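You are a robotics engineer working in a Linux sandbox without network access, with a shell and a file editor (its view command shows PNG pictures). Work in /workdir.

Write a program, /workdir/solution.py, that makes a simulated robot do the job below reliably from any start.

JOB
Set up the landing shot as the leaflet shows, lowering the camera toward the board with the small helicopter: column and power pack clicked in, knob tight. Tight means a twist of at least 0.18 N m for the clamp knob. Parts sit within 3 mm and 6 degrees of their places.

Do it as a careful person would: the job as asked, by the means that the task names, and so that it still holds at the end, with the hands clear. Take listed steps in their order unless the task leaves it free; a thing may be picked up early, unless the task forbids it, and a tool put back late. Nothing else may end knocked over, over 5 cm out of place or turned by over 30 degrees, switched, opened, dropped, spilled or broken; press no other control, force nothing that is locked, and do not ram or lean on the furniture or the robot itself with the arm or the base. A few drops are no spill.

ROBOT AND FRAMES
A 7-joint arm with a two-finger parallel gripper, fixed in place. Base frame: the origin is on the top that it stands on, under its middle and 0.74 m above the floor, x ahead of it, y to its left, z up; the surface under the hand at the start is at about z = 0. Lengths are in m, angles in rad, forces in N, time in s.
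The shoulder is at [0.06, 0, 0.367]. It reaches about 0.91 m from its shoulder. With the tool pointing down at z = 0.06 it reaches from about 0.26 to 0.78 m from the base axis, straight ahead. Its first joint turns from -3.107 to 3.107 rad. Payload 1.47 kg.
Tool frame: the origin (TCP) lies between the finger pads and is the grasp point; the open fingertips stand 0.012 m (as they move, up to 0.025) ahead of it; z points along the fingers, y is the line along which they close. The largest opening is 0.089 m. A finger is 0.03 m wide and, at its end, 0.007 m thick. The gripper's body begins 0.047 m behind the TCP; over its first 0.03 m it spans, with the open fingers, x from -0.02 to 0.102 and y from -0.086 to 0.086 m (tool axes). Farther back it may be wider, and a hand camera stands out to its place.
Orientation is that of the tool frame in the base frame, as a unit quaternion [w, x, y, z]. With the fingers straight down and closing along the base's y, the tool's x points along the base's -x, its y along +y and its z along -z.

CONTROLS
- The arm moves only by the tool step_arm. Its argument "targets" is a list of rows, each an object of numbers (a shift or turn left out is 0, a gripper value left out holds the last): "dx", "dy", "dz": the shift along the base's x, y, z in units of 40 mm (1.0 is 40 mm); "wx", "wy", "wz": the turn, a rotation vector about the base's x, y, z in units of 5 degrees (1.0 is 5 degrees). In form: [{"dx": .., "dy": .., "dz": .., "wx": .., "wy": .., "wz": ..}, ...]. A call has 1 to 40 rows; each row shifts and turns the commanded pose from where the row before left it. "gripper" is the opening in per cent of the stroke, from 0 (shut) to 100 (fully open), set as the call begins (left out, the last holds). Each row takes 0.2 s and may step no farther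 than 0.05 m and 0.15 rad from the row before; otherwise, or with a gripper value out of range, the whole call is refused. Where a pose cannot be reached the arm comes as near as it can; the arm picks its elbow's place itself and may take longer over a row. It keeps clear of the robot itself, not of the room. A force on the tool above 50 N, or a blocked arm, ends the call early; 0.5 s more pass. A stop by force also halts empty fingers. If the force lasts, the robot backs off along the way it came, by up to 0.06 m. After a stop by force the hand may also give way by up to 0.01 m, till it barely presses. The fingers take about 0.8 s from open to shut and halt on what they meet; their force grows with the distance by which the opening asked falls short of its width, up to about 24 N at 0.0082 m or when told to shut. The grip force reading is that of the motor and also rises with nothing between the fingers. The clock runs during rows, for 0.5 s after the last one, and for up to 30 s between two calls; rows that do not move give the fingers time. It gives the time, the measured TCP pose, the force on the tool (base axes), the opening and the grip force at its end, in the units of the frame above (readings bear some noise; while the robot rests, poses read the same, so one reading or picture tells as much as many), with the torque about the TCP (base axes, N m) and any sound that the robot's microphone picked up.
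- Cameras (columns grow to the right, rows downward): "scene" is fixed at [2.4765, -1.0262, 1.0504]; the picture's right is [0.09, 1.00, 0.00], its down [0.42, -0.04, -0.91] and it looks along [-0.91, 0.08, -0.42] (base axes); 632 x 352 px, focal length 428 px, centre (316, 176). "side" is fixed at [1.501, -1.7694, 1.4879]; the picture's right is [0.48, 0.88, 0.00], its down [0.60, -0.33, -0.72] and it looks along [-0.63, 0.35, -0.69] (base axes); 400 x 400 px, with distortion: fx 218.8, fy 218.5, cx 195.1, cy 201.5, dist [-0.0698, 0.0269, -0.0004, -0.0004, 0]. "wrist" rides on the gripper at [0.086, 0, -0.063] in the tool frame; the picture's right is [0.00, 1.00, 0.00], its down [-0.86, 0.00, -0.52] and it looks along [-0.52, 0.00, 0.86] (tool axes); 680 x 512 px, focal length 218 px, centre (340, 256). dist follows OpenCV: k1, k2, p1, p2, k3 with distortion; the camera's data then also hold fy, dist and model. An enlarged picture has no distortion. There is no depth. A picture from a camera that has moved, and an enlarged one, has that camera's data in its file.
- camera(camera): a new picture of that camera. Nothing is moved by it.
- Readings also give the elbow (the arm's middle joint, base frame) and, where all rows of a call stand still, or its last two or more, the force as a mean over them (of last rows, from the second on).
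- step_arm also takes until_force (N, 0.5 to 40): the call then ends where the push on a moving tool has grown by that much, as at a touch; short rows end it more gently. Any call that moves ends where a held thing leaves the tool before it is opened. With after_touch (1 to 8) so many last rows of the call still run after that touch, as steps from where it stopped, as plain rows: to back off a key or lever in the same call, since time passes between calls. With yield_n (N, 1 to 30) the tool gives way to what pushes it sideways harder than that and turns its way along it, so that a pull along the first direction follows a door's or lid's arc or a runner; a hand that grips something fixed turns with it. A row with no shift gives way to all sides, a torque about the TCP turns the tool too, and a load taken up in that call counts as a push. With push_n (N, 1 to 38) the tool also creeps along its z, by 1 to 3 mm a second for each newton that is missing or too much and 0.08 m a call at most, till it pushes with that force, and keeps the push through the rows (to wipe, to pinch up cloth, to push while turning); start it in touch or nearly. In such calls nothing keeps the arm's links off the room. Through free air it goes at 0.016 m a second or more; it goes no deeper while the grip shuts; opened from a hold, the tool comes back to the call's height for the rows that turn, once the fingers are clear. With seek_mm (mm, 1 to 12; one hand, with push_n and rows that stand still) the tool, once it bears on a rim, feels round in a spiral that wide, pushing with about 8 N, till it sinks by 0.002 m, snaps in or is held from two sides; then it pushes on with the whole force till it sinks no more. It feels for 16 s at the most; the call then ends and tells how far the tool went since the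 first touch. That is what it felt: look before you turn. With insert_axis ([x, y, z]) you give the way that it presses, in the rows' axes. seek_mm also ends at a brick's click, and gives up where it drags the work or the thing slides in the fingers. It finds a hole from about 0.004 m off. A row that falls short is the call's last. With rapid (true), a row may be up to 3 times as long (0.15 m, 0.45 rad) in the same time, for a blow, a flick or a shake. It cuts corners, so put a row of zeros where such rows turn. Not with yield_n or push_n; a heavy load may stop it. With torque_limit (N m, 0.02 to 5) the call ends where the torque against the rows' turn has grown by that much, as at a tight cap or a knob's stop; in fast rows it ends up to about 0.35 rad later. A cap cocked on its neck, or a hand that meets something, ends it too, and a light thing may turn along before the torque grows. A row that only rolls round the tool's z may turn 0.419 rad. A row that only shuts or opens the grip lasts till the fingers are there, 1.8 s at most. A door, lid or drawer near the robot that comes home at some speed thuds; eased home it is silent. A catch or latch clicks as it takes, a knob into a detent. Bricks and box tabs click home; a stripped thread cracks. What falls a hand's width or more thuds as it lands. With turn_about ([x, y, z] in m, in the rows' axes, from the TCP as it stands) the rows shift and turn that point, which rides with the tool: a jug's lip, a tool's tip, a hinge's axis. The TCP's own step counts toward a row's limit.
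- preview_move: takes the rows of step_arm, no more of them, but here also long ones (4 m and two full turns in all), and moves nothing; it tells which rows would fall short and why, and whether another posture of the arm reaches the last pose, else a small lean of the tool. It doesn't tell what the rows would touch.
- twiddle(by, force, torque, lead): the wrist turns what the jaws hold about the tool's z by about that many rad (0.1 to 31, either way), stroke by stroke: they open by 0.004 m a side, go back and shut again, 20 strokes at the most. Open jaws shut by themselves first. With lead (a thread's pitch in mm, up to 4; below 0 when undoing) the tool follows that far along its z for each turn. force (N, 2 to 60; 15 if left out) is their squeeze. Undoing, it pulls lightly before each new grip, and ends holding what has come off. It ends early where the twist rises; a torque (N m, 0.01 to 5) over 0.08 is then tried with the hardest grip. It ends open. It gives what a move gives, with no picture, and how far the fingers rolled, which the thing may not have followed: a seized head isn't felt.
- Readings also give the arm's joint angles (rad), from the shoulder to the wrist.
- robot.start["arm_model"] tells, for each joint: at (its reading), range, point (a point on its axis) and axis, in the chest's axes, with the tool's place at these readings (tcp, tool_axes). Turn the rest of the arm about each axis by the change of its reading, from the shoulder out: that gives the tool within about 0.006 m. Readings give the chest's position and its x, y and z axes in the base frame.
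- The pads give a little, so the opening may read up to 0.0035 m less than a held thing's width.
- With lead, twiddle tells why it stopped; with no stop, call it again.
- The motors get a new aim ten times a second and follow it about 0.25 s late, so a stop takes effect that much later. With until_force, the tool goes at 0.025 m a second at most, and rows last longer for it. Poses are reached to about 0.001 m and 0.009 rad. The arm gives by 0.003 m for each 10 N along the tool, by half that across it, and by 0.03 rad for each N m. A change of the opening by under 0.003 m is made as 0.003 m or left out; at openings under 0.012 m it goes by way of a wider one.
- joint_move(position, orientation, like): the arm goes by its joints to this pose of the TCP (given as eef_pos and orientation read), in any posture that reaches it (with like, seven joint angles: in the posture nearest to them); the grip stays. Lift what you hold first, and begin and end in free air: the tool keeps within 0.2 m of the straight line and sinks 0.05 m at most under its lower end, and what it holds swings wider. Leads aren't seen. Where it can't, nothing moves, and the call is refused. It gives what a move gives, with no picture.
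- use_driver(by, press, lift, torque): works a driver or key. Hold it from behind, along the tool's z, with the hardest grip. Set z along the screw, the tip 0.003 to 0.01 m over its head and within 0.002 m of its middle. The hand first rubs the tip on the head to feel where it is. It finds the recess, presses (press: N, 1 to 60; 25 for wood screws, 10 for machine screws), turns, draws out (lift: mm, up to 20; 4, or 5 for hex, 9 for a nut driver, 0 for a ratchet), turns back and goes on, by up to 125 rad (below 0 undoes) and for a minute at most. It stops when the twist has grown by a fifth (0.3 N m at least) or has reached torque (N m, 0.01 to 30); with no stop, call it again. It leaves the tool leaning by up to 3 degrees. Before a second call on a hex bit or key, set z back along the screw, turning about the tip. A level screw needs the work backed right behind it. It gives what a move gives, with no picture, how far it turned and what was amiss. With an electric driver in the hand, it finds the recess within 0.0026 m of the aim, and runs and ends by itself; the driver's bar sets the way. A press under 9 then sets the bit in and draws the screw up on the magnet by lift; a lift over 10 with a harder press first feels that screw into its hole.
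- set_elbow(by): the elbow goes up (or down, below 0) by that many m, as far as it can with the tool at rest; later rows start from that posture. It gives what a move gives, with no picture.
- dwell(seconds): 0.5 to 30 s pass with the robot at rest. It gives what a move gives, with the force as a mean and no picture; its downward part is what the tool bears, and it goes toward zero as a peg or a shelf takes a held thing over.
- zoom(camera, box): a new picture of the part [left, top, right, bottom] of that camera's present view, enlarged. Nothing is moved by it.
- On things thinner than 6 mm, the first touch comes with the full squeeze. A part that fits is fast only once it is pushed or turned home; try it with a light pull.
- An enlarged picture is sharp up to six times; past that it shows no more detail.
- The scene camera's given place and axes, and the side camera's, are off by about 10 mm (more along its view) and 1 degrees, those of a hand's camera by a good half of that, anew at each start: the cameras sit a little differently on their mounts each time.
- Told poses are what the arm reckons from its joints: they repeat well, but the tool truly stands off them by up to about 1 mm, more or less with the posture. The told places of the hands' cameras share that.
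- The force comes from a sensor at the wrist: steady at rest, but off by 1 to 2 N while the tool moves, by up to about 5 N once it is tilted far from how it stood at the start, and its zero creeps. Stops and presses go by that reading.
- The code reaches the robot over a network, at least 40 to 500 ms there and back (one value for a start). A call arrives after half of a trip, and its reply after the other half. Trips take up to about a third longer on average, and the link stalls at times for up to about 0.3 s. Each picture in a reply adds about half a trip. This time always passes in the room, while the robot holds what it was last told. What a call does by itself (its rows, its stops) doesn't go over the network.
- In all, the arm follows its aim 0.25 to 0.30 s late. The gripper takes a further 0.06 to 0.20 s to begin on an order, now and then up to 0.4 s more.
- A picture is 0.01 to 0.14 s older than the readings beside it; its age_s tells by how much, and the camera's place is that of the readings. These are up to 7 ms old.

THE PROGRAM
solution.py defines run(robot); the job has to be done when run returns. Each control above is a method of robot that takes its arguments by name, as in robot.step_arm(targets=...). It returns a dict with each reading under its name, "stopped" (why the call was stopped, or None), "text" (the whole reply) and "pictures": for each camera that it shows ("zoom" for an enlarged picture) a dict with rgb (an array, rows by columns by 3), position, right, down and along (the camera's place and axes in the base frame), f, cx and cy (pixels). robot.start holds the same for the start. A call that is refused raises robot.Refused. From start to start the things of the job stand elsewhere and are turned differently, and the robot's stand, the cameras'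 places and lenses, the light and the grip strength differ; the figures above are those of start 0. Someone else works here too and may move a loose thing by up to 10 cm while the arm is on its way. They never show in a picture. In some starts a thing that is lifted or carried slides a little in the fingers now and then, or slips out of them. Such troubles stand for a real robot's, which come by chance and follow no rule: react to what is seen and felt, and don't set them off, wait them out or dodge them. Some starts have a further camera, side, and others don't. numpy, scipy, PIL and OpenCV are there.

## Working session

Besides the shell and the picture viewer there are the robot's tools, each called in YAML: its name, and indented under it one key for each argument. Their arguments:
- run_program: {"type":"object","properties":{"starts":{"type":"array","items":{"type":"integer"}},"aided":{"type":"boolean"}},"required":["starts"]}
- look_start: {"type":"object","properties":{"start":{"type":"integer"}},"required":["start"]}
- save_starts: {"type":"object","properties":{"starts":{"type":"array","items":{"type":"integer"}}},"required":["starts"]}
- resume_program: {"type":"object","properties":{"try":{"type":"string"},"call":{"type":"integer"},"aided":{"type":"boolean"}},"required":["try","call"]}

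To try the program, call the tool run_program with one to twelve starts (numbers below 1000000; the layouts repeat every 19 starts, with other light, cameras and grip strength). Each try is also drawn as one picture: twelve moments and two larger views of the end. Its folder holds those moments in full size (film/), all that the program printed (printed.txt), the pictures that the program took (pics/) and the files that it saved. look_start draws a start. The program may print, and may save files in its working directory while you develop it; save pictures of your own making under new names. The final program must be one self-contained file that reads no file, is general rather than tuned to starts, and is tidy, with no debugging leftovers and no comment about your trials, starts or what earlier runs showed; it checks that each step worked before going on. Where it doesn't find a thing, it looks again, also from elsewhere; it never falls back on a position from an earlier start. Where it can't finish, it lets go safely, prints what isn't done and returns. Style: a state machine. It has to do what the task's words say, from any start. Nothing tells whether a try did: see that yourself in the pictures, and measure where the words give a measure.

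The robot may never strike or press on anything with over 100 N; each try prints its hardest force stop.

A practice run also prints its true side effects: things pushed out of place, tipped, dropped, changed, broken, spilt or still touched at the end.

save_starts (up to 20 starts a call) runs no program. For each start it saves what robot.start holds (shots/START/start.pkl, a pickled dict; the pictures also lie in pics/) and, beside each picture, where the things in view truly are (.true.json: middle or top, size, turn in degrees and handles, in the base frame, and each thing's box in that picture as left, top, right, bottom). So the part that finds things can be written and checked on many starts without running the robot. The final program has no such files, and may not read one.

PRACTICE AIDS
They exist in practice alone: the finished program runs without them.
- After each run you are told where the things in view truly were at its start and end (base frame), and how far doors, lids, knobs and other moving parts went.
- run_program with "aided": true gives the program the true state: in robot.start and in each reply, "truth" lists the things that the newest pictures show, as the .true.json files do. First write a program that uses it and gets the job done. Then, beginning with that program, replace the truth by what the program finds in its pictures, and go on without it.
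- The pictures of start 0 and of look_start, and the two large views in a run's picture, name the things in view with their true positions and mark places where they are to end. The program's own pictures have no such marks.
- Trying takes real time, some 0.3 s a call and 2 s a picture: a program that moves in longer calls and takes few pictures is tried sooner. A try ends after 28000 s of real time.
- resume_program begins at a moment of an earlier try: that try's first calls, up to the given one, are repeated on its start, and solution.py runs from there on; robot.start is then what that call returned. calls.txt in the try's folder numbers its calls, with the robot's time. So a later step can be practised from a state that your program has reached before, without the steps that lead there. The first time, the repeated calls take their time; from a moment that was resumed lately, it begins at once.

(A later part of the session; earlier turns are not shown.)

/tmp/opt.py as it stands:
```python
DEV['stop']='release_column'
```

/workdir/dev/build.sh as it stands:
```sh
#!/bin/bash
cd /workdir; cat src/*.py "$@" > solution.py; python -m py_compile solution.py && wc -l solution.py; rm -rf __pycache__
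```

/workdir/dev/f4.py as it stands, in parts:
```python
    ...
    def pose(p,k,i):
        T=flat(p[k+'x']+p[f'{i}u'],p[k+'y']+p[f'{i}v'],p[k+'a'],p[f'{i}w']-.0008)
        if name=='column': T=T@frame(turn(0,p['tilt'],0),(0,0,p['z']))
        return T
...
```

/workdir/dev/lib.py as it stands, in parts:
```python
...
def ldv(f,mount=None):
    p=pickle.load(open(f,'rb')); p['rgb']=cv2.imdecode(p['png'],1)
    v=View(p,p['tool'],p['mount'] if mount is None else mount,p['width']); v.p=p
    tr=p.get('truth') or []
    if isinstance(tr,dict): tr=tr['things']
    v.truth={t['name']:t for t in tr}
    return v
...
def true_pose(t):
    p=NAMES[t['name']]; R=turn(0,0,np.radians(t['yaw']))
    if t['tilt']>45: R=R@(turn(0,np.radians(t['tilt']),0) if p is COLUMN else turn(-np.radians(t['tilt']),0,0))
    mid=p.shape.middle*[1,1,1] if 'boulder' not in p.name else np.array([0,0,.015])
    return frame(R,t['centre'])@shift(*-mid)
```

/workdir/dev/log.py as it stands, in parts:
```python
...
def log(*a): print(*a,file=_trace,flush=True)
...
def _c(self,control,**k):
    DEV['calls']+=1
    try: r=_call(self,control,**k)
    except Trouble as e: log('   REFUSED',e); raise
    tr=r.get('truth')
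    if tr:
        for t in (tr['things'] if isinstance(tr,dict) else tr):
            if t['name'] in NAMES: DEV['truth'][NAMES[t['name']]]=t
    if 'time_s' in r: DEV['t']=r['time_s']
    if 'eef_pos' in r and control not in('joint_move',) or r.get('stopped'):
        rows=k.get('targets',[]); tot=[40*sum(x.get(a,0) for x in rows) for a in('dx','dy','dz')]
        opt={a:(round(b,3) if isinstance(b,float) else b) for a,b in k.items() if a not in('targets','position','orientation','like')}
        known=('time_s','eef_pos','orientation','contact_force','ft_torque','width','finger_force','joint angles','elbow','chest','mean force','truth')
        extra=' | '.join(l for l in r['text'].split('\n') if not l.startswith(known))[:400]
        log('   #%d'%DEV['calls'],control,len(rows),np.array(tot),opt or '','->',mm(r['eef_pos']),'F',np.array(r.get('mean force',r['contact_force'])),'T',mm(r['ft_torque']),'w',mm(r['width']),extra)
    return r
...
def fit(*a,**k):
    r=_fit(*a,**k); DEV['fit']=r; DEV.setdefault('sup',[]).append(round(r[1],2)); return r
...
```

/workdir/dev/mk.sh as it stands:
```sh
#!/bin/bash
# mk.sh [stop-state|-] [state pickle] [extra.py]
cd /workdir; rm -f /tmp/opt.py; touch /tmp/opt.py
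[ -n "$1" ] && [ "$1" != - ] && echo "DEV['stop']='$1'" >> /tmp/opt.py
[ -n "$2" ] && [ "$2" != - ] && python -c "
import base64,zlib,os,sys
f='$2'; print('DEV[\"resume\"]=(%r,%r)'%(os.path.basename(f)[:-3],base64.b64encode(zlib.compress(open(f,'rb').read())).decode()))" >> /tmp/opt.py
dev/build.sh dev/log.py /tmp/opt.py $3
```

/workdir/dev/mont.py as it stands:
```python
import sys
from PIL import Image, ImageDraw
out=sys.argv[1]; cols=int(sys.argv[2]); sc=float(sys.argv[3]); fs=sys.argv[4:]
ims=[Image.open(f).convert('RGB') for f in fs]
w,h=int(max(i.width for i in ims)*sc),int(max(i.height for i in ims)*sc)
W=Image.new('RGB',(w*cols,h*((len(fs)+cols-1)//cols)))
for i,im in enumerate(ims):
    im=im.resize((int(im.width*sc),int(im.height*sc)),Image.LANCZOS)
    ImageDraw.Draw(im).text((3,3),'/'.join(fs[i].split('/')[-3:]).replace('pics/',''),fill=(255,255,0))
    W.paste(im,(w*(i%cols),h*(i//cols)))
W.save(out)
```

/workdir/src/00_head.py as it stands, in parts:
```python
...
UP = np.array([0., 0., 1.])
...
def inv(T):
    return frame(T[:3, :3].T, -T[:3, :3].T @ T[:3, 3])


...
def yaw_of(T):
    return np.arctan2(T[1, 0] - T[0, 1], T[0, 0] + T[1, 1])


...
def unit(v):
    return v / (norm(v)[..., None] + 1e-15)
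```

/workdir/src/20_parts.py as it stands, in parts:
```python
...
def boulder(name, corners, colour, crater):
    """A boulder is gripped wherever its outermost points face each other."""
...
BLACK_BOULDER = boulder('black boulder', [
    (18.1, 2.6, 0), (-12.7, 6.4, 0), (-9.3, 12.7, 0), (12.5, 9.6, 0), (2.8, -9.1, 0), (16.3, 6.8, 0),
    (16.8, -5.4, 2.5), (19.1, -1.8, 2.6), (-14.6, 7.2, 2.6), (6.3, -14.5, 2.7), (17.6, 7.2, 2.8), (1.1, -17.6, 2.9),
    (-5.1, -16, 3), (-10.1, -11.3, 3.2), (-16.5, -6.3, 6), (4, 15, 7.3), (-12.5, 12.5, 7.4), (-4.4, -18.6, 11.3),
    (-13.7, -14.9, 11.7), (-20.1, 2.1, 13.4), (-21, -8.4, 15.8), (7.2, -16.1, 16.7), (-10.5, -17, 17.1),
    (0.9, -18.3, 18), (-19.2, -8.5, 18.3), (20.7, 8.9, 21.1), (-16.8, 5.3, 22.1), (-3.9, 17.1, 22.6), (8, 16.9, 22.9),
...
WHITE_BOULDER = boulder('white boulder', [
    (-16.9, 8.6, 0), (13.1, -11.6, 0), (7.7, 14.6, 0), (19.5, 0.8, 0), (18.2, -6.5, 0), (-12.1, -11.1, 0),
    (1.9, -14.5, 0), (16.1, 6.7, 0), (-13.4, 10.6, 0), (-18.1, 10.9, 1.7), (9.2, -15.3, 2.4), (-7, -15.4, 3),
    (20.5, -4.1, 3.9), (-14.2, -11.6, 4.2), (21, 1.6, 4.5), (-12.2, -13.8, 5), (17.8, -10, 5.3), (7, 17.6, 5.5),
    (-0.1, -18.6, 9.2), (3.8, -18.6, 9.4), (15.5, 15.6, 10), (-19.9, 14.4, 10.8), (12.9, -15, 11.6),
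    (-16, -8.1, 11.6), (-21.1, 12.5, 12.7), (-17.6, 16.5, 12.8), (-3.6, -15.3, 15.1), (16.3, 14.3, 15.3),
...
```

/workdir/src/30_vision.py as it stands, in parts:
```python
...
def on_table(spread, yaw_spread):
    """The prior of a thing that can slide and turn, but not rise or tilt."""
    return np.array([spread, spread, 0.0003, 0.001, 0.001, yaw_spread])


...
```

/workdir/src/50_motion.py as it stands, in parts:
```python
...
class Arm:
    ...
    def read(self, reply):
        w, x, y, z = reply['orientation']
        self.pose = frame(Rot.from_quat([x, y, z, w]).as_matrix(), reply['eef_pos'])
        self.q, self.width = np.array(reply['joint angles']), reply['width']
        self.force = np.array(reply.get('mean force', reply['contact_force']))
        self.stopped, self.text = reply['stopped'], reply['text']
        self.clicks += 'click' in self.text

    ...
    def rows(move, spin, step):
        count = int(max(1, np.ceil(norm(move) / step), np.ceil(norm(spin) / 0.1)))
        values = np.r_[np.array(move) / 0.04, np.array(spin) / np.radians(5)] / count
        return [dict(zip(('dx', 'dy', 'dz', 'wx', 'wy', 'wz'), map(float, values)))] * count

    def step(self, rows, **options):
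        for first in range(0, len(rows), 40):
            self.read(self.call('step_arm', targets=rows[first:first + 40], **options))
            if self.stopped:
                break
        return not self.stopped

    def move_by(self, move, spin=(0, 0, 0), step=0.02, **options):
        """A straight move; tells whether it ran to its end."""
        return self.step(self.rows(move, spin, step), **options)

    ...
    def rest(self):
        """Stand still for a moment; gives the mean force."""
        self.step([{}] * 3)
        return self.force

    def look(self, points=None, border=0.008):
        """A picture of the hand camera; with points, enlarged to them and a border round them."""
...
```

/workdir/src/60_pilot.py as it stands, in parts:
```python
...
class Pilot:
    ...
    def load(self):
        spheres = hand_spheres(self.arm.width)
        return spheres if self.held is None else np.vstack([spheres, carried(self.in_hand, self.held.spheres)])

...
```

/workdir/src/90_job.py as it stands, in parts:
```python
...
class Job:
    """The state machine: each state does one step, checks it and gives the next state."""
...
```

```bash
cd /workdir && head -c 9000 runs/014_start1/trace.txt
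```

```text
== find_board_ t 0 call 0 cpu 4
== calibrate_ t 0 call 1 cpu 4
== find_leaflet_ t 28.6 call 16 cpu 8
== survey_ t 32.9 call 18 cpu 8
  locate v009_survey_ black boulder 0.13 err [-156.7 -342.     0.8]
  locate v009_survey_ helicopter 0.2 err [-250.8 -301.8   -0.3]
  locate v009_survey_ camera 0.89 err [-0.2  0.  -0.5]
  locate v010_survey_ black boulder 0.76 err [-1.3 -1.5  0.8]
  locate v010_survey_ helicopter 0.22 err [-10.7  -0.4  -0.2]
  locate v011_survey_ helicopter 0.76 err [-0.4 -1.3 -0.4]
  locate v012_survey_ white boulder 0.27 err [ -20.7 -178.6    0.3]
  locate v012_survey_ column 0.74 err [-0.4 -0.4 -0.3]
  locate v012_survey_ lamp 0.17 err [-213.6  290.6   -0. ]
  locate v013_survey_ white boulder 0.24 err [ 216.1 -473.9    0.3]
  locate v013_survey_ lamp 0.91 err [-0.2 -0.1  0.1]
  locate v014_survey_ white boulder 0.25 err [ 507.5 -365.6    0.3]
  locate v015_survey_ bracket 0.87 err [ 0.8 -0.5 -0.1]
  locate v016_survey_ knob 0.91 err [ 1.  -0.7  0. ]
  locate v017_survey_ power pack 1.15 err [ 1.  -0.2 -0.1]
  locate v019_survey_ white boulder 0.75 err [-0.2  0.3  0.3]
== choose_ t 44.9 call 32 cpu 15
== approach_black-boulder t 44.9 call 32 cpu 16
   #34 step_arm 1 [0 0 0] {'gripper': 72.768} -> [236.7 650.5 109.5] F [ 0.1  0.1 -0. ] T [-30. -10.   0.] w 64.7 joints allow a turn about the tool's z of: [4.363, -2.443]
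  locate v021_approach_black-boulder black boulder 0.77 err [-0.5 -1.   0.8]
== pick_black-boulder t 51.3 call 36 cpu 17
   #37 step_arm 1 [0 0 0] {'gripper': 63.759} -> [236.7 650.5 109.5] F [ 0.1  0.1 -0. ] T [-20. -10.   0.] w 56.8 joints allow a turn about the tool's z of: [4.363, -2.443]
   #38 step_arm 1 [  0.9  -0.1 -18. ]  -> [237.7 649.9  92. ] F [ 0.   0.2 -0.1] T [-30. -10.   0.] w 56.8 joints allow a turn about the tool's z of: [4.363, -2.443]
  locate v022_pick_black-boulder black boulder 0.77 err [-0.4 -0.9  0.7]
   #41 step_arm 1 [-0.   0.6 -0.5]  -> [237.9 650.8  90.9] F [ 0.1  0.3 -0.1] T [-50.  10. -10.] w 56.8 joints allow a turn about the tool's z of: [4.363, -2.269]
   #42 step_arm 11 [ -0.2  -0.3 -54.4] {'until_force': 5} -> [237.4 650.4  37.7] F [0.1 0.  0.1] T [0. 0. 0.] w 56.8 joints allow a turn about the tool's z of: [4.363, -2.443]
   #43 step_arm 1 [ 0.3  0.1 -1.2]  -> [237.6 650.2  36.2] F [ 0.   0.4 -0.2] T [-50.   0. -10.] w 56.8 joints allow a turn about the tool's z of: [4.363, -2.443]
   #44 step_arm 1 [0 0 0] {'gripper': 0.0} -> [237.7 650.2  36.3] F [0.1 0.2 0. ] T [-10.  20. -10.] w 33.6 joints allow a turn about the tool's z of: [4.363, -2.443]
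   #45 step_arm 8 [ 0.  0. 87.]  -> [237.1 650.4 123.2] F [ 0.1  0.2 -0.9] T [-30.  10.   0.] w 33.6 joints allow a turn about the tool's z of: [4.363, -2.269]
== carry_black-boulder t 62.8 call 45 cpu 17
  held v023_carry_black-boulder sup [0.82, 0.78] change [0.  0.  0.2] [ 0.4 -0.6  1.3] err [-0.2 -0.8  0.8]
== align_black-boulder t 64.7 call 47 cpu 17
  held v024_align_black-boulder sup [0.88] change [-0.3  0.9  0.9] [-0.5 -1.5 -1.8] err [-1.   1.3  1.8]
  seat v024_align_black-boulder sup [0.72] change [-0.2  0.1 -0. ] -0.0
   #49 step_arm 7 [  1.4  -0.8 -54.6]  -> [251.1 517.   68.3] F [-0.1  0.4 -0.9] T [-50. -10.   0.] w 33.6 joints allow a turn about the tool's z of: [4.538, -2.793]
   #50 step_arm 1 [-0.4 -0.3  0.3]  -> [251.1 517.1  68.5] F [-0.1  0.  -0.8] T [ 20. -20.   0.] w 33.6 joints allow a turn about the tool's z of: [4.538, -2.793]
   #51 step_arm 1 [-0.4 -0.4  0.1]  -> [249.9 516.4  69.5] F [ 0.2  0.3 -0.7] T [-40.  20.   0.] w 33.6 joints allow a turn about the tool's z of: [4.538, -2.793]
  held v025_align_black-boulder sup [0.83, 0.83] change [0.1 0.  0. ] [ 0.3 -0.5 -0.1] err [-0.9  0.2  2.1]
  seat v025_align_black-boulder sup [0.65] change [ 0.  -0.  -0.1] -0.1
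   #53 step_arm 1 [ 1.2  0.3 -1. ]  -> [250.8 516.2  67.8] F [ 0.  -0.1 -0.7] T [ 20. -10.   0.] w 33.6 joints allow a turn about the tool's z of: [4.538, -2.793]
   #54 step_arm 1 [0.3 0.5 0.7]  -> [251.  517.3  68.8] F [-0.1  0.2 -1. ] T [-30. -10. -10.] w 33.6 joints allow a turn about the tool's z of: [4.538, -2.793]
   #55 step_arm 1 [ 0.1 -0.6 -0.3]  -> [252.2 516.9  68.5] F [ 0.1 -0.1 -0.9] T [20. 10.  0.] w 33.6 joints allow a turn about the tool's z of: [4.538, -2.793]
  held v026_align_black-boulder sup [0.84, 0.84] change [0.  0.1 0. ] [ 0.3 -0.1  0.4] err [-0.8  0.7  2.2]
  seat v026_align_black-boulder sup [0.64] change [ 0.1  0.  -0.1] 0.0
   #57 step_arm 1 [-0.9 -0.1 -0. ]  -> [249.7 516.5  69.4] F [ 0.   0.2 -0.6] T [-30.   0.   0.] w 33.6 joints allow a turn about the tool's z of: [4.538, -2.793]
   #58 step_arm 1 [ 1.6  0.3 -0.9]  -> [251.8 516.5  67.7] F [ 0.   0.2 -0.4] T [-20. -20. -10.] w 33.6 joints allow a turn about the tool's z of: [4.538, -2.793]
   #59 step_arm 1 [-0.5  0.3  0.8]  -> [252.5 517.5  68.3] F [ 0.3  0.1 -0.8] T [-20.  30.   0.] w 33.6 joints allow a turn about the tool's z of: [4.538, -2.793]
== seat_black-boulder t 74.5 call 59 cpu 18
   #60 step_arm 9 [  0.    0.  -17.8] {'until_force': 3} -> [252.1 517.9  55. ] F [0.2 0.2 0.1] T [-10.   0.   0.] w 33.6 joints allow a turn about the tool's z of: [4.538, -2.793] | stopped in row 9: the force on the tool changed by as much as was asked; the commanded pose now lies on the row's line, as far along as the tool got
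== release_black-boulder t 77.0 call 60 cpu 18
   #61 step_arm 1 [0 0 0] {'gripper': 64.302} -> [251.9 516.8  55. ] F [ 0.1  0.1 -0.1] T [-10. -10. -10.] w 57.1 joints allow a turn about the tool's z of: [4.538, -2.793]
   #62 step_arm 7 [ 2.6  0.4 54.9]  -> [254.1 517.5 109.1] F [ 0.1  0.3 -0.5] T [-40.  20. -10.] w 57.1 joints allow a turn about the tool's z of: [4.538, -2.793]
   #63 step_arm 1 [0. 0. 0.]  -> [254.2 517.7 109.1] F [ 0.1  0.4 -0.4] T [-80.  10. -10.] w 57.1 joints allow a turn about the tool's z of: [4.538, -2.793]
== check_black-boulder t 81.2 call 63 cpu 18
== choose_black-boulder t 81.2 call 63 cpu 18
== approach_white-boulder t 81.2 call 63 cpu 19
   #65 step_arm 1 [0 0 0] {'gripper': 81.967} -> [ 66.3 681.8 109.4] F [ 0.2  0.2 -0.2] T [-20.  20. -10.] w 73.1 joints allow a turn about the tool's z of: [1.396, -5.411]
  locate v028_approach_white-boulder white boulder 0.76 err [-1.1  0.1  0.3]
== pick_white-boulder t 87.7 call 67 cpu 19
   #68 step_arm 1 [0 0 0] {'gripper': 72.958} -> [ 66.3 681.8 109.4] F [ 0.2  0.2 -0.3] T [  0.  10. -10.] w 65.2 joints allow a turn about the tool's z of: [1.396, -5.411]
   #69 step_arm 2 [ -0.4  -0.9 -21.6]  -> [ 66.3 680.1  87.5] F [ 0.2  0.3 -0.3] T [-40.  20.   0.] w 65.2 joints allow a turn about the tool's z of: [1.396, -5.236]
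  locate v029_pick_white-boulder white boulder 0.74 err [-0.7 -0.5  0.3]
   #72 step_arm 1 [-0.1  0.2  0.2]  -> [ 66.3 680.1  87.6] F [ 0.2  0.3 -0.1] T [-50.  20. -10.] w 65.2 joints allow a turn about the tool's z of: [1.396, -5.236]
   #73 step_arm 11 [ -0.1   0.2 -54.9] {'until_force': 5} -> [ 66.4 680.1  33. ] F [ 0.2  0.1 -0.2] T [-10.  30.   0.] w 65.2 joints allow a turn about the tool's z of: [1.396, -5.236]
   #74 step_arm 1 [0 0 0] {'gripper': 0.0} -> [ 65.9 680.5  33. ] F [ 0.2  0.3 -0.1] T [-40.  30.   0.] w 42.0 joints allow a turn about the tool's z of: [1.396, -5.236]
   #75 step_arm 8 [ 0.  0. 87.]  -> [ 66.3 680.4 120.1] F [ 0.   0.3 -1.2] T [-30. -10. -10.] w 42.0 joints allow a turn about the tool's z of: [1.396, -5.236]
== carry_white-boulder t 98.9 call 75 cpu 19
  held v030_carry_white-boulder sup [0.78] change [-3.   0.8 -0.5] [ 0.2  3.3 -0.1] err [-2.4  0.1 -0.1]
== align_white-boulder t 102.5 call 78 cpu 20
  held v031_align_white-boulder sup [0.8, 0.8] change [0.1 0.  0. ] [ 0.  -0.3  0. ] err [-1.8  2.1 -0.4]
  seat v031_align_white-boulder sup [0.76] change [-0.3  0.3  0. ] 0.1
   #80 step_arm 7 [ -0.1   0.7 -53.8]  -> [305.3 346.7  67.1] F [ 0.5  0.2 -0.8] T [-20.  60. -10.] w 42.0 joints allow a turn about the tool's z of: [1.745, -5.934]
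   #81 step_arm 1 [ 0.1 -1.  -0.1]  -> [305.6 345.2  67. ] F [ 0.1  0.3 -0.9] T [-20.   0. -10.] w 42.0 joints allow a turn about the tool's z of: [1.745, -5.934]
   #82 step_arm 1 [-0.2  0.5  0. ]  -> [305.7 345.2  66.8] F [ 0.   0.  -0.8] T [20.  0.  0.] w 42.0 joints allow a turn about the tool's z of: [1.745, -5.934]
  held v032_align_white-boulder sup [0.78] change [ 0.9 -2.1  0.7] [-8.7 -3.1  1.1] err [-1.5  2.5  0.1]
  seat v032_align_white-boulder sup [0.56] change [-0.1  0.2  0.2] -0.0
   #84 step_arm 2 [ 0.8 -2.6 -0.1]  -> [306.3 342.9  66.8] F [ 0.   0.8 -0.3] T [-130.    0.  -10.] w 42.0 joints allow a turn about the tool's z of: [1.92, -5.934]
   #85 step_arm 1 [ 0.2 -0.3 -0.1]  -> [306.4 343.   66.6] F [ 0.   0.8 -0.4] T [-120.  -10.  -20.] w 42.0 joints allow a turn about the tool's z of: [1.92, -5.934]
   #86 step_arm 1 [ 0.1 -0.4  0.1]  -> [306.4 342.7  66.9] F [ 0.3  0.4 -0.2] T [-60.  40. -10.] w 42.0 joints allow a turn about the tool's z of: [1.92, -5.934]
  held v033_align_white-boulder sup [0.79] change [-1.   1.9 -0.7] [5.9 3.  0.1] err [-1.1  3.  -0.5]
  seat v03
```

View /workdir/runs/014_start1/film.png

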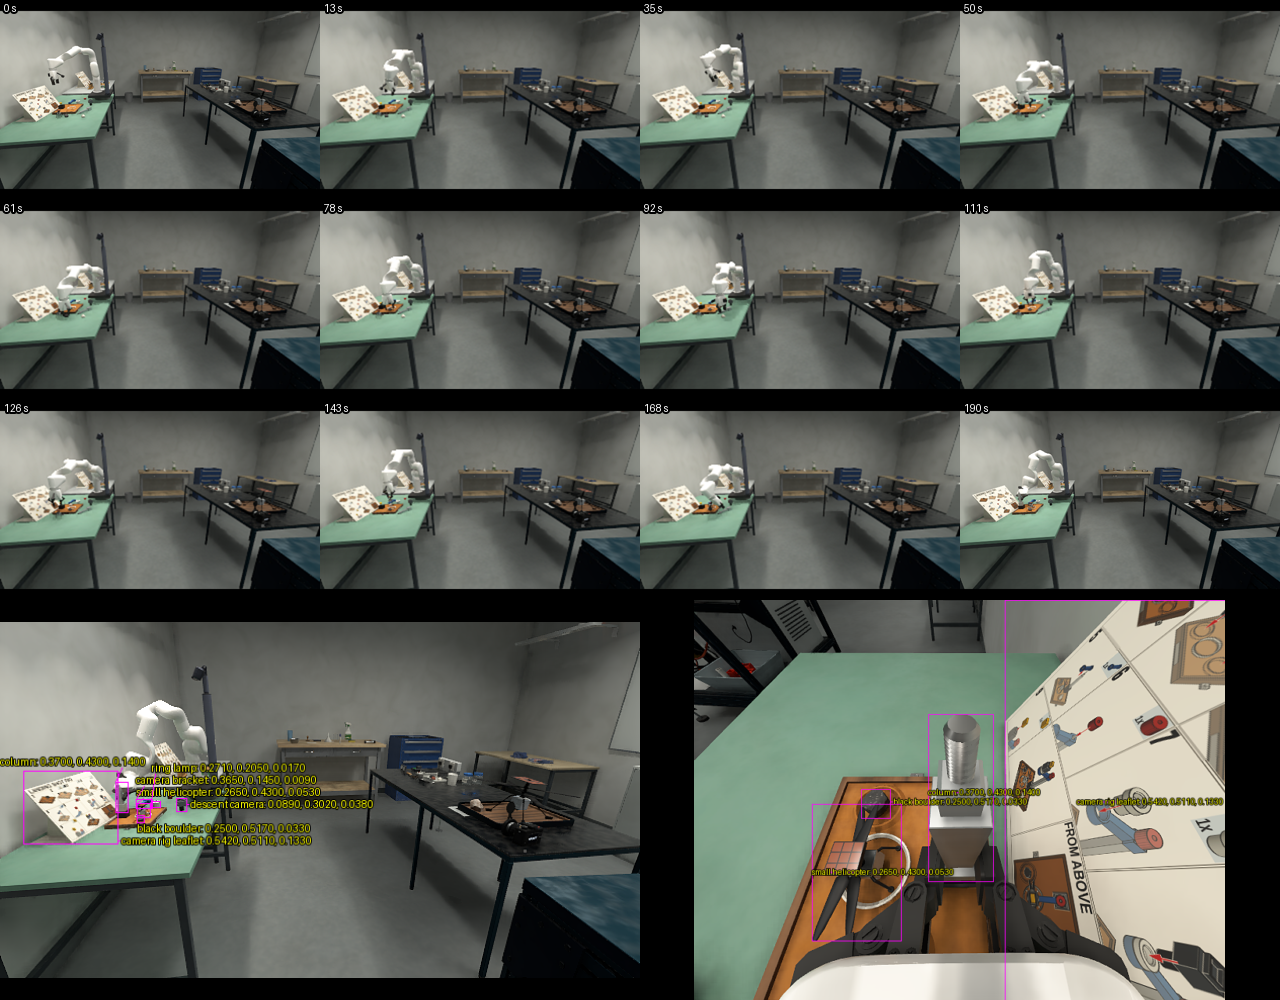

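```bash
cd /workdir && sed -i "s/'elbow','chest',/'elbow','chest','joints allow',/" dev/log.py && sed 's/joints allow[^|]*//' runs/014_start1/trace.txt | awk '/== seat_white/,0' | grep -v "step_arm 1 \[ *-\?[01]\.[0-9]* " | cut -c1-190; ls runs/014_start1/*.jpg | xargs -n1 basename | tr '\n' ' '
```

```text
== seat_white-boulder t 113.8 call 92 cpu 20
   #93 step_arm 10 [  0.   0. -18.] {'until_force': 3} -> [306.  344.6  51.5] F [0.2 0.8 0.2] T [-60. -10. -10.] w 42.0 | stopped in row 10: the force on the tool changed by as much as was a
== release_white-boulder t 116.6 call 93 cpu 20
   #94 step_arm 1 [0 0 0] {'gripper': 57.995} -> [306.  344.6  51.5] F [ 0.2  0.5 -0.1] T [-30.  20. -10.] w 52.1 
   #95 step_arm 7 [-1.4 -0.3 55. ]  -> [304.  344.  106.9] F [0.3 0.5 0.4] T [-70.  30.  10.] w 52.1 
== check_white-boulder t 120.6 call 96 cpu 20
== choose_white-boulder t 120.6 call 96 cpu 20
== approach_helicopter t 120.6 call 96 cpu 21
   #99 step_arm 1 [0 0 0] {'gripper': 67.005} -> [313.4 623.6 135.5] F [ 0.3  0.4 -0.3] T [-50.  40.   0.] w 59.9 
  locate v036_approach_helicopter helicopter 0.7 err [ 0.2 -0.8 -0.3]
== pick_helicopter t 127.5 call 101 cpu 21
   #102 step_arm 1 [0 0 0] {'gripper': 57.995} -> [313.4 623.5 135.5] F [ 0.3  0.4 -0.3] T [-60.  30.   0.] w 52.1 
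  locate v037_pick_helicopter helicopter 0.7 err [ 0.3 -0.7 -0.4]
   #107 step_arm 12 [ -0.4  -0.4 -55.8] {'until_force': 5} -> [314.4 624.7  78.9] F [-0.1  0.5 -0.2] T [-60. -20.   0.] w 52.1 
   #109 step_arm 1 [0 0 0] {'gripper': 0.0} -> [314.8 624.7  80. ] F [0.2 0.5 0.1] T [-40.   0. -10.] w 29.7 
   #110 step_arm 8 [ 0.   0.  87.2]  -> [314.6 624.4 167.5] F [ 0.2  0.5 -0.7] T [-70.  10.   0.] w 29.7 
== carry_helicopter t 139.3 call 110 cpu 22
  held v038_carry_helicopter sup [0.68, 0.35, 0.51, 0.68, 0.33, 0.68, 0.33, 0.27, 0.45, 0.68, 0.68, 0.4, 0.68] change [ 0.5 -0.   0.4] [-0.4 -0.1 -0.1] err [-0.5 -0.8  0.6]
== align_helicopter t 143.0 call 113 cpu 22
  held v039_align_helicopter sup [0.7, 0.39, 0.68, 0.7, 0.33, 0.69, 0.37, 0.3, 0.47, 0.69, 0.43, 0.39, 0.69] change [0.  0.2 0.1] [ 0.1 -0.   0. ] err [ 0.1  0.2 -0.1]
  seat v039_align_helicopter sup [0.82] change [ 0.1 -0.2  0. ] 0.0
   #115 step_arm 7 [  0.7  -0.2 -53.6]  -> [264.7 430.4 113.2] F [ 0.1  0.5 -0.6] T [-80.   0.   0.] w 29.7 
  held v040_align_helicopter sup [0.68, 0.59, 0.53, 0.68, 0.32, 0.68, 0.37, 0.27, 0.45, 0.68, 0.68, 0.38, 0.68] change [ 0. -0. -0.] [-0. -0.  0.] err [0.  0.3 0.9]
  seat v040_align_helicopter sup [0.84] change [-0.2 -0.1 -0.1] 0.0
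== seat_helicopter t 150.8 call 121 cpu 23
   #122 step_arm 9 [  0.    0.  -17.6] {'until_force': 3} -> [265.  429.7  98.4] F [0.4 0.3 0.5] T [-60. -20.   0.] w 29.7 | stopped in row 9: the force on the tool changed by as much as was
== release_helicopter t 153.3 call 122 cpu 23
   #123 step_arm 1 [0 0 0] {'gripper': 59.91} -> [264.9 429.6  98.4] F [0.2 0.4 0.1] T [-70. -10. -10.] w 53.5 
   #124 step_arm 7 [ 0.5 -0.3 55. ]  -> [265.2 429.6 153.8] F [ 0.3  0.2 -0.2] T [-20.  40.   0.] w 53.5 
== check_helicopter t 157.4 call 125 cpu 23
== choose_helicopter t 157.4 call 125 cpu 23
== approach_column t 157.4 call 125 cpu 24
   #128 step_arm 1 [0 0 0] {'gripper': 58.559} -> [114.3 557.5 114.2] F [-0.8 -2.2 -2.6] T [120.  30. -40.] w 53.5 
  locate v042_approach_column column 0.73 err [0.9 0.9 0.7]
== pick_column t 163.0 call 130 cpu 25
   #131 step_arm 1 [0 0 0] {'gripper': 49.55} -> [114.3 557.5 114.1] F [-0.7 -2.2 -2.6] T [140.  40. -50.] w 43.7 
   #132 step_arm 2 [  0.3   1.  -34.6]  -> [114.6 558.4  79.8] F [-0.7 -1.7 -2.7] T [ 90.  20. -20.] w 43.7 
  locate v043_pick_column column 0.73 err [0.8 0.8 0.8]
   #136 step_arm 11 [-18.3 -25.1 -45.4] {'until_force': 5} -> [ 95.  533.1  34.7] F [-0.6 -2.1 -2.6] T [130.  40. -50.] w 43.7 
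   #138 step_arm 1 [0 0 0] {'gripper': 0.0} -> [ 96.2 532.5  33.5] F [-0.5 -1.9 -2.6] T [150.  10. -40.] w 22.1 
   #139 step_arm 8 [ 0.   0.  86.2]  -> [ 96.4 533.5 120.1] F [-0.4 -2.1 -5.9] T [160.  40. -50.] w 22.1 
== carry_column t 175.6 call 139 cpu 25
  held v044_carry_column sup [0.66, 0.35, 0.28, 0.66, 0.28, 0.32, 0.35, 0.36, 0.31, 0.32, 0.32, 0.28, 0.64] change [-0.5 -0.9  0.1] [ 0.1 -0.1 -0.2] err [0.7 0.7 1.7]
== align_column t 182.2 call 142 cpu 26
  held v045_align_column sup [0.67, 0.31, 0.28, 0.67, 0.37, 0.36, 0.33, 0.35, 0.29, 0.38, 0.32, 0.48, 0.67] change [-0.   0.2 -0.5] [0.  0.1 0.1] err [-0.1 -0.5 -0.7]
  seat v045_align_column sup [0.85] change [-0.4 -1.1 -0.5] 0.1
   #144 step_arm 3 [ -0.5  -1.2 -21.7]  -> [369.  412.  147.6] F [-0.3  1.6 -0.1] T [-580.  -20.  -80.] w 22.1 
  held v046_align_column sup [0.69, 0.33, 0.26, 0.68, 0.37, 0.37, 0.37, 0.4, 0.29, 0.38, 0.33, 0.41, 0.69] change [-0.   0.1 -0.5] [ 0.1 -0.   0.1] err [ 0.  -0.6 -0.3]
  seat v046_align_column sup [0.81] change [-0.2 -1.1 -0.7] -0.0
== seat_column t 187.9 call 149 cpu 27
   #150 step_arm 26 [  0.    0.  -51.3] {'until_force': 3} -> [369.4 412.1 135.4] F [-0.3  1.3  0.1] T [-580.  -80. -150.] w 22.1 | stopped in row 9: the force on the tool changed by as much
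== release_column t 190.3 call 150 cpu 27
v009_survey_.jpg v010_survey_.jpg v011_survey_.jpg v012_survey_.jpg v013_survey_.jpg v015_survey_.jpg v016_survey_.jpg v017_survey_.jpg v019_survey_.jpg v021_approach_black-boulder.jpg v022_pick_black-boulder.jpg v023_carry_black-boulder.jpg v024_align_black-boulder.jpg v025_align_black-boulder.jpg v026_align_black-boulder.jpg v028_approach_white-boulder.jpg v029_pick_white-boulder.jpg v030_carry_white-boulder.jpg v031_align_white-boulder.jpg v032_align_white-boulder.jpg v033_align_white-boulder.jpg v034_align_white-boulder.jpg v036_approach_helicopter.jpg v037_pick_helicopter.jpg v038_carry_helicopter.jpg v039_align_helicopter.jpg v040_align_helicopter.jpg v042_approach_column.jpg v043_pick_column.jpg v044_carry_column.jpg v045_align_column.jpg v046_align_column.jpg 
```

```bash
cd /workdir/runs/014_start1 && python ../../dev/mont.py /workdir/pics/m.png 3 0.66 v022*.jpg v023*.jpg v025*.jpg v029*.jpg v030*.jpg v032*.jpg v04[0]*.jpg v046*.jpg v048*.jpg
```

```text
Traceback (most recent call last):
  File "/workdir/runs/014_start1/../../dev/mont.py", line 4, in <module>
    ims=[Image.open(f).convert('RGB') for f in fs]
         ~~~~~~~~~~^^^
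FileNotFoundError: [Errno 2] No such file or directory: 'v048*.jpg'
```

```bash
cd /workdir/runs/014_start1 && python ../../dev/mont.py /workdir/pics/m.png 3 0.66 v022*.jpg v023*.jpg v025*.jpg v029*.jpg v030*.jpg v032*.jpg v04[0]*.jpg v043*.jpg v046*.jpg
```

```text
(no output)
```

View /workdir/pics/m.png

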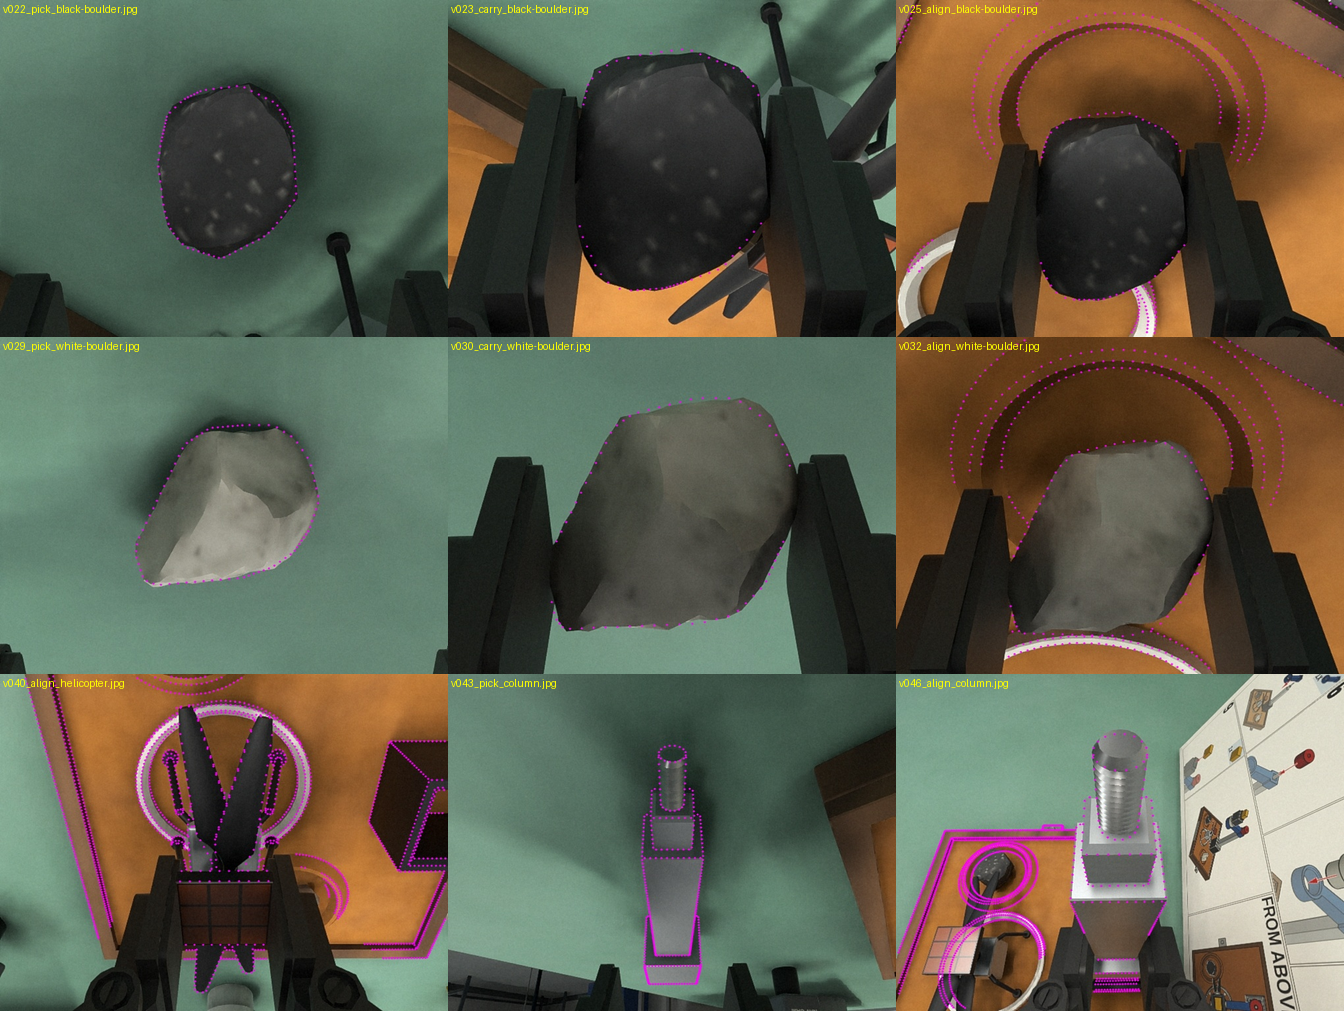

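```bash
cd /workdir && cat dev/carve.py | head -50; ls runs/011_start0 runs/011_start11 runs/012_start9 | grep -c -E "^(black|white)_"; cat > /tmp/a.py <<'E'
exec(open('/workdir/dev/lib.py').read())
for P,n in((BLACK_BOULDER,'black'),(WHITE_BOULDER,'white')):
  for d in ['011_start0','011_start11','012_start9']:
    fs=sorted(glob.glob(f'/workdir/runs/{d}/{n}_*.pkl'))
    if not fs: continue
    m=pickle.load(open(f'/workdir/runs/{d}/cal2.pkl','rb'))[0]
    out=[]
    for f in fs:
        v=ldv(f,m); t=v.truth.get(n+' boulder')
        if not t: continue
        T0=true_pose(t); T,s=fit(P.shape,T0,[v],on_table(.005,.2),.005,blur=P.blur)
        ray=unit(v.pose[:3,3]-T0[:3,3])
        out.append('%d:%.1f'%(np.degrees(np.arccos(ray[2])),np.degrees(yaw_of(inv(T0)@T))))
    print(n,d,' '.join(out))
  out=[]
  for f in sorted(glob.glob(f'/workdir/runs/013*/z_{n}-boulder.pkl'))+sorted(glob.glob(f'/workdir/runs/014*/v*[hk]_{n}-boulder.pkl')):
    c=os.path.dirname(f)+'/cal2.pkl'
    v=ldv(f,pickle.load(open(c,'rb'))[0] if os.path.exists(c) else None); t=v.truth.get(n+' boulder')
    T0=true_pose(t); T,s=fit(P.shape,T0,[v],on_table(.005,.2),.005,blur=P.blur)
    out.append('%.1f'%np.degrees(yaw_of(inv(T0)@T)))
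  print(out)
E
python /tmp/a.py
```

```text
exec(open('/workdir/dev/lib.py').read())
from scipy import ndimage
d='/workdir/runs/012_start9/'
out={}
for n,c,yaw in (('black',(0.59,0.28),-108),('white',(0.47,0.399),-62)):
    T=flat(*c,np.radians(yaw),-0.0003)
    vs=[ldv(f) for f in sorted(glob.glob(d+n+'_*.pkl'))]
    g=np.stack(np.meshgrid(np.arange(-24,24,.5),np.arange(-21,21,.5),np.arange(0,33,.5),indexing='ij'),-1).reshape(-1,3)
    masks=[]
    for v in vs:
        C=Colours(v); r=cv2.GaussianBlur(C.red,(0,0),1.2)
        m=(r<np.where(C.light>-.6,.12,0.035))&(C.light>(-1.35 if n=='black' else -1.3))&(C.blue<.12)
        if n=='black': m|=(C.red>0.7)&(C.light>-1.5)|(C.light>-.05)
        m=cv2.morphologyEx(m.astype(np.uint8),cv2.MORPH_OPEN,np.ones((9,9),np.uint8))>0
        masks.append(m)
    Ts=[T]*len(vs)
    for it in range(3):
        votes=np.zeros(len(g),int)
        for v,m,Tv in zip(vs,masks,Ts):
            uv=np.round(v.project(apply(Tv,g/1000))).astype(int); ok=v.contains(uv,0)
            votes[ok]+=cv2.erode(m.astype(np.uint8),np.ones((3,3)))[uv[ok,1],uv[ok,0]]
        vol=(votes<=0).reshape(96,84,66); lab,k=ndimage.label(vol); P=g[(lab==lab[48,42,25]).ravel()]
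        H=P[ConvexHull(P).vertices]; print(n,len(H),H.min(0),H.max(0))
        S=Shape(lump(H+np.random.normal(size=H.shape)*1e-3),crease=3)
        Ts=[fit(S,T,[v],np.array([.0005]*3+[1e-4]*3),0.0015,blur=.0003)[0] for v in vs]
        off=np.array([t[:3,3]-T[:3,3] for t in Ts]); print(' off',1000*off.mean(0),1000*off.std(0))
        Ts=[shift(*-off.mean(0))@t for t in Ts]
    sel=[int(np.argmax(H@dd)) for dd in np.r_[np.eye(3),-np.eye(3)]]
    while len(sel)<42:
        eq=ConvexHull(H[sel]).equations; dist=(H@eq[:,:3].T+eq[:,3]).max(1); sel.append(int(dist.argmax()))
    V=H[sel].copy()
    # refine the vertices on the support function of the full hull
    D=unit(np.random.default_rng(0).normal(size=(4000,3))); h=(D@H.T).max(1)
    for it in range(30):
        k=(D@V.T).argmax(1); e=h-(D@V.T).max(1)
        for j in range(len(V)):
            A=D[k==j]
            V[j]+=0.5*np.linalg.solve(A.T@A+1.0*np.eye(3),A.T@e[k==j])
        V[:,2]=np.where(V[:,2]<.6,0,V[:,2])
    print('resid',e.std(),np.abs(e).max())
    out[n]=V
    S=Shape(lump(V),crease=3)
    ims=[]
    for v,m,Tv in zip(vs,masks,Ts):
        im=(255*(v.rgb/255.)**.6).astype(np.uint8)
        ims.append(draw(v,[(S,Tv)],im=im,col=(255,0,0)))
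    out[n+'ims']=ims
grid(out['blackims'][:12]+out['whiteims'][:12],6,.4)
pickle.dump({k:out[k] for k in ('black','white')},open('/workdir/dev/boulders0.pkl','wb'))
34
black 012_start9 1:0.2 23:-0.5 61:0.5 47:0.3 23:-1.2 47:-0.4 61:0.7 47:-0.1 47:0.8 23:1.7 47:1.3 72:3.7 73:3.8 47:-0.1 74:3.1 23:-0.0
['-1.3', '0.2', '0.8', '0.9', '0.4', '-0.8', '0.4', '0.7', '0.1', '2.0', '1.9']
white 012_start9 1:0.1 23:0.2 23:-0.6 61:0.4 47:0.5 23:-0.6 47:0.0 61:0.4 47:-0.2 61:-0.6 61:-0.6 47:-1.2 23:-0.2 48:-0.0 72:-7.7 73:-0.5 47:-0.4 72:1.6
['-3.6', '-0.5', '-0.5', '0.2', '0.3', '-1.0', '0.2', '-2.2', '0.1', '1.4', '0.9']
```

```bash
cd /workdir && cat > /tmp/x.py <<'E'
def seat(job):
    arm=job.arm
    arm.rest()
    arm.move_by(-0.012*UP,step=0.002,until_force=3); arm.rest()
    for k in range(3): arm.step(arm.rows(-0.0012*UP,np.zeros(3),0.002)+[{}]*3)
    arm.step([{}]*5,push_n=10,seek_mm=4,insert_axis=[0,0,-1]); arm.rest()
    arm.step([{}]*5,push_n=20,insert_axis=[0,0,-1],yield_n=3); arm.rest()
    arm.step([{}]*10,push_n=30,insert_axis=[0,0,-1]); arm.rest()
    log(arm.text)
    arm.look()
Job.seat=seat
E
dev/mk.sh - runs/014_start1/s149_seat_column.pk /tmp/x.py
```

```text
1723 solution.py
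```

resume_program:
  try: "014_start1"
  call: 149
  aided: true

```text
start 1: the program ran to its end; ended at 227 s after 13 calls; force stops 0; side effects: ls column is still touched; picture: runs/015_start1/film.png
truly, at the start (base frame, m): black boulder middle [0.238, 0.651, 0.015], turned -82.0 degrees; white boulder middle [0.068, 0.678, 0.015], turned -50.0 degrees; small helicopter middle [0.314, 0.625, 0.035], turned 100.0 degrees; camera bracket middle [0.365, 0.145, 0.009], turned -6.0 degrees; ring lamp middle [0.271, 0.205, 0.017], turned -102.0 degrees; descent camera middle [0.089, 0.302, 0.038], turned -51.0 degrees; column middle [0.098, 0.536, 0.015], turned 54.0 degrees; power pack middle [0.477, 0.21, 0.01], turned -63.0 degrees; camera rig leaflet middle [0.542, 0.511, 0.133], turned -97.0 degrees
truly, at the end (base frame, m): black boulder middle [0.25, 0.517, 0.033], turned -95.0 degrees; small helicopter middle [0.265, 0.43, 0.053], turned 90.0 degrees; camera bracket middle [0.365, 0.145, 0.009], turned -6.0 degrees; ring lamp middle [0.271, 0.205, 0.017], turned -102.0 degrees; descent camera middle [0.089, 0.302, 0.038], turned -51.0 degrees; column middle [0.37, 0.43, 0.104], turned -91.0 degrees; camera rig leaflet middle [0.542, 0.511, 0.133], turned -97.0 degrees
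end t 227.1 calls 162 cpu 4 troubles 0
```

```bash
cd /workdir && cat runs/015*/trace.txt | cut -c1-600
```

```text
   #150 step_arm 3 [0 0 0]  -> [369.6 412.4 148.2] F [-0.5  1.3 -0.3] T [-550.  -40. -120.] w 22.1 
   #151 step_arm 6 [  0.   0. -12.] {'until_force': 3} -> [369.5 412.  136.1] F [-0.3  1.4 -0.3] T [-540.  -30.  -80.] w 22.1 
   #152 step_arm 3 [0 0 0]  -> [369.5 411.8 136.1] F [-0.3  1.4 -0.2] T [-540.  -20.  -70.] w 22.1 
   #153 step_arm 4 [ 0.   0.  -1.2]  -> [369.3 412.2 135.2] F [-0.3  1.3  0.2] T [-510.  -60. -120.] w 22.1 
   #154 step_arm 4 [ 0.   0.  -1.2]  -> [369.6 412.6 133.8] F [ 0.3  2.  -0.1] T [-460.  -80. -120.] w 22.1 
   #155 step_arm 4 [ 0.   0.  -1.2]  -> [369.5 412.6 132.9] F [ 0.2  1.5 -0.3] T [-520.  -70. -120.] w 22.1 
   #156 step_arm 5 [0 0 0] {'push_n': 10, 'seek_mm': 4, 'insert_axis': [0, 0, -1]} -> [369.  413.2  99.4] F [-0.7  0.7  6.9] T [-470.  -60.  490.] w 22.1 the tool went since the first touch: [-0.0008, 0.0008, -0.0007]
   #157 step_arm 3 [0 0 0]  -> [369.  413.2  99.4] F [-0.8  1.2  8.4] T [-470.  -90.  460.] w 22.1 
   #158 step_arm 5 [0 0 0] {'push_n': 20, 'insert_axis': [0, 0, -1], 'yield_n': 3} -> [368.9 413.2  99.2] F [-2.8 -0.6 15.8] T [-540.  -40.  350.] w 22.4 
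   #159 step_arm 3 [0 0 0]  -> [368.9 413.1  99.2] F [-1.3  1.  15.8] T [-510.  -50.  340.] w 22.4 
   #160 step_arm 10 [0 0 0] {'push_n': 30, 'insert_axis': [0, 0, -1]} -> [369.1 413.5  96.8] F [-4.  -2.5 25.2] T [-140.   20.  370.] w 22.4 
   #161 step_arm 3 [0 0 0]  -> [368.9 413.4  95.9] F [-3.5 -2.1 23.8] T [-140.   20.  370.] w 22.4 heard: snap
time_s: 227.1
eef_pos: [0.3689, 0.4134, 0.0959]
orientation: [-0.353, 0.617, 0.599, 0.37]
contact_force: [-3.4, -1.9, 23.3]
mean force: [-3.53, -2.06, 23.81]
ft_torque: [-0.14, 0.02, 0.37]
width: 0.0224
finger_force: 26.9
joint angles: [1.206, 0.628, -0.51, 2.344, 2.238, 1.131, -2.74]
elbow: [0.159, 0.1869, 0.5768]
joints allow a turn about the tool's z of: [6.283, -1.222]
chest position: [0.0002, -0.0001, 0.3671]
chest axes: [[1.0, 0.0, 0.0003], [0.0, 1.0, 0.0003], [-0.0003, -0.0003, 1.0]]
heard: snap
```

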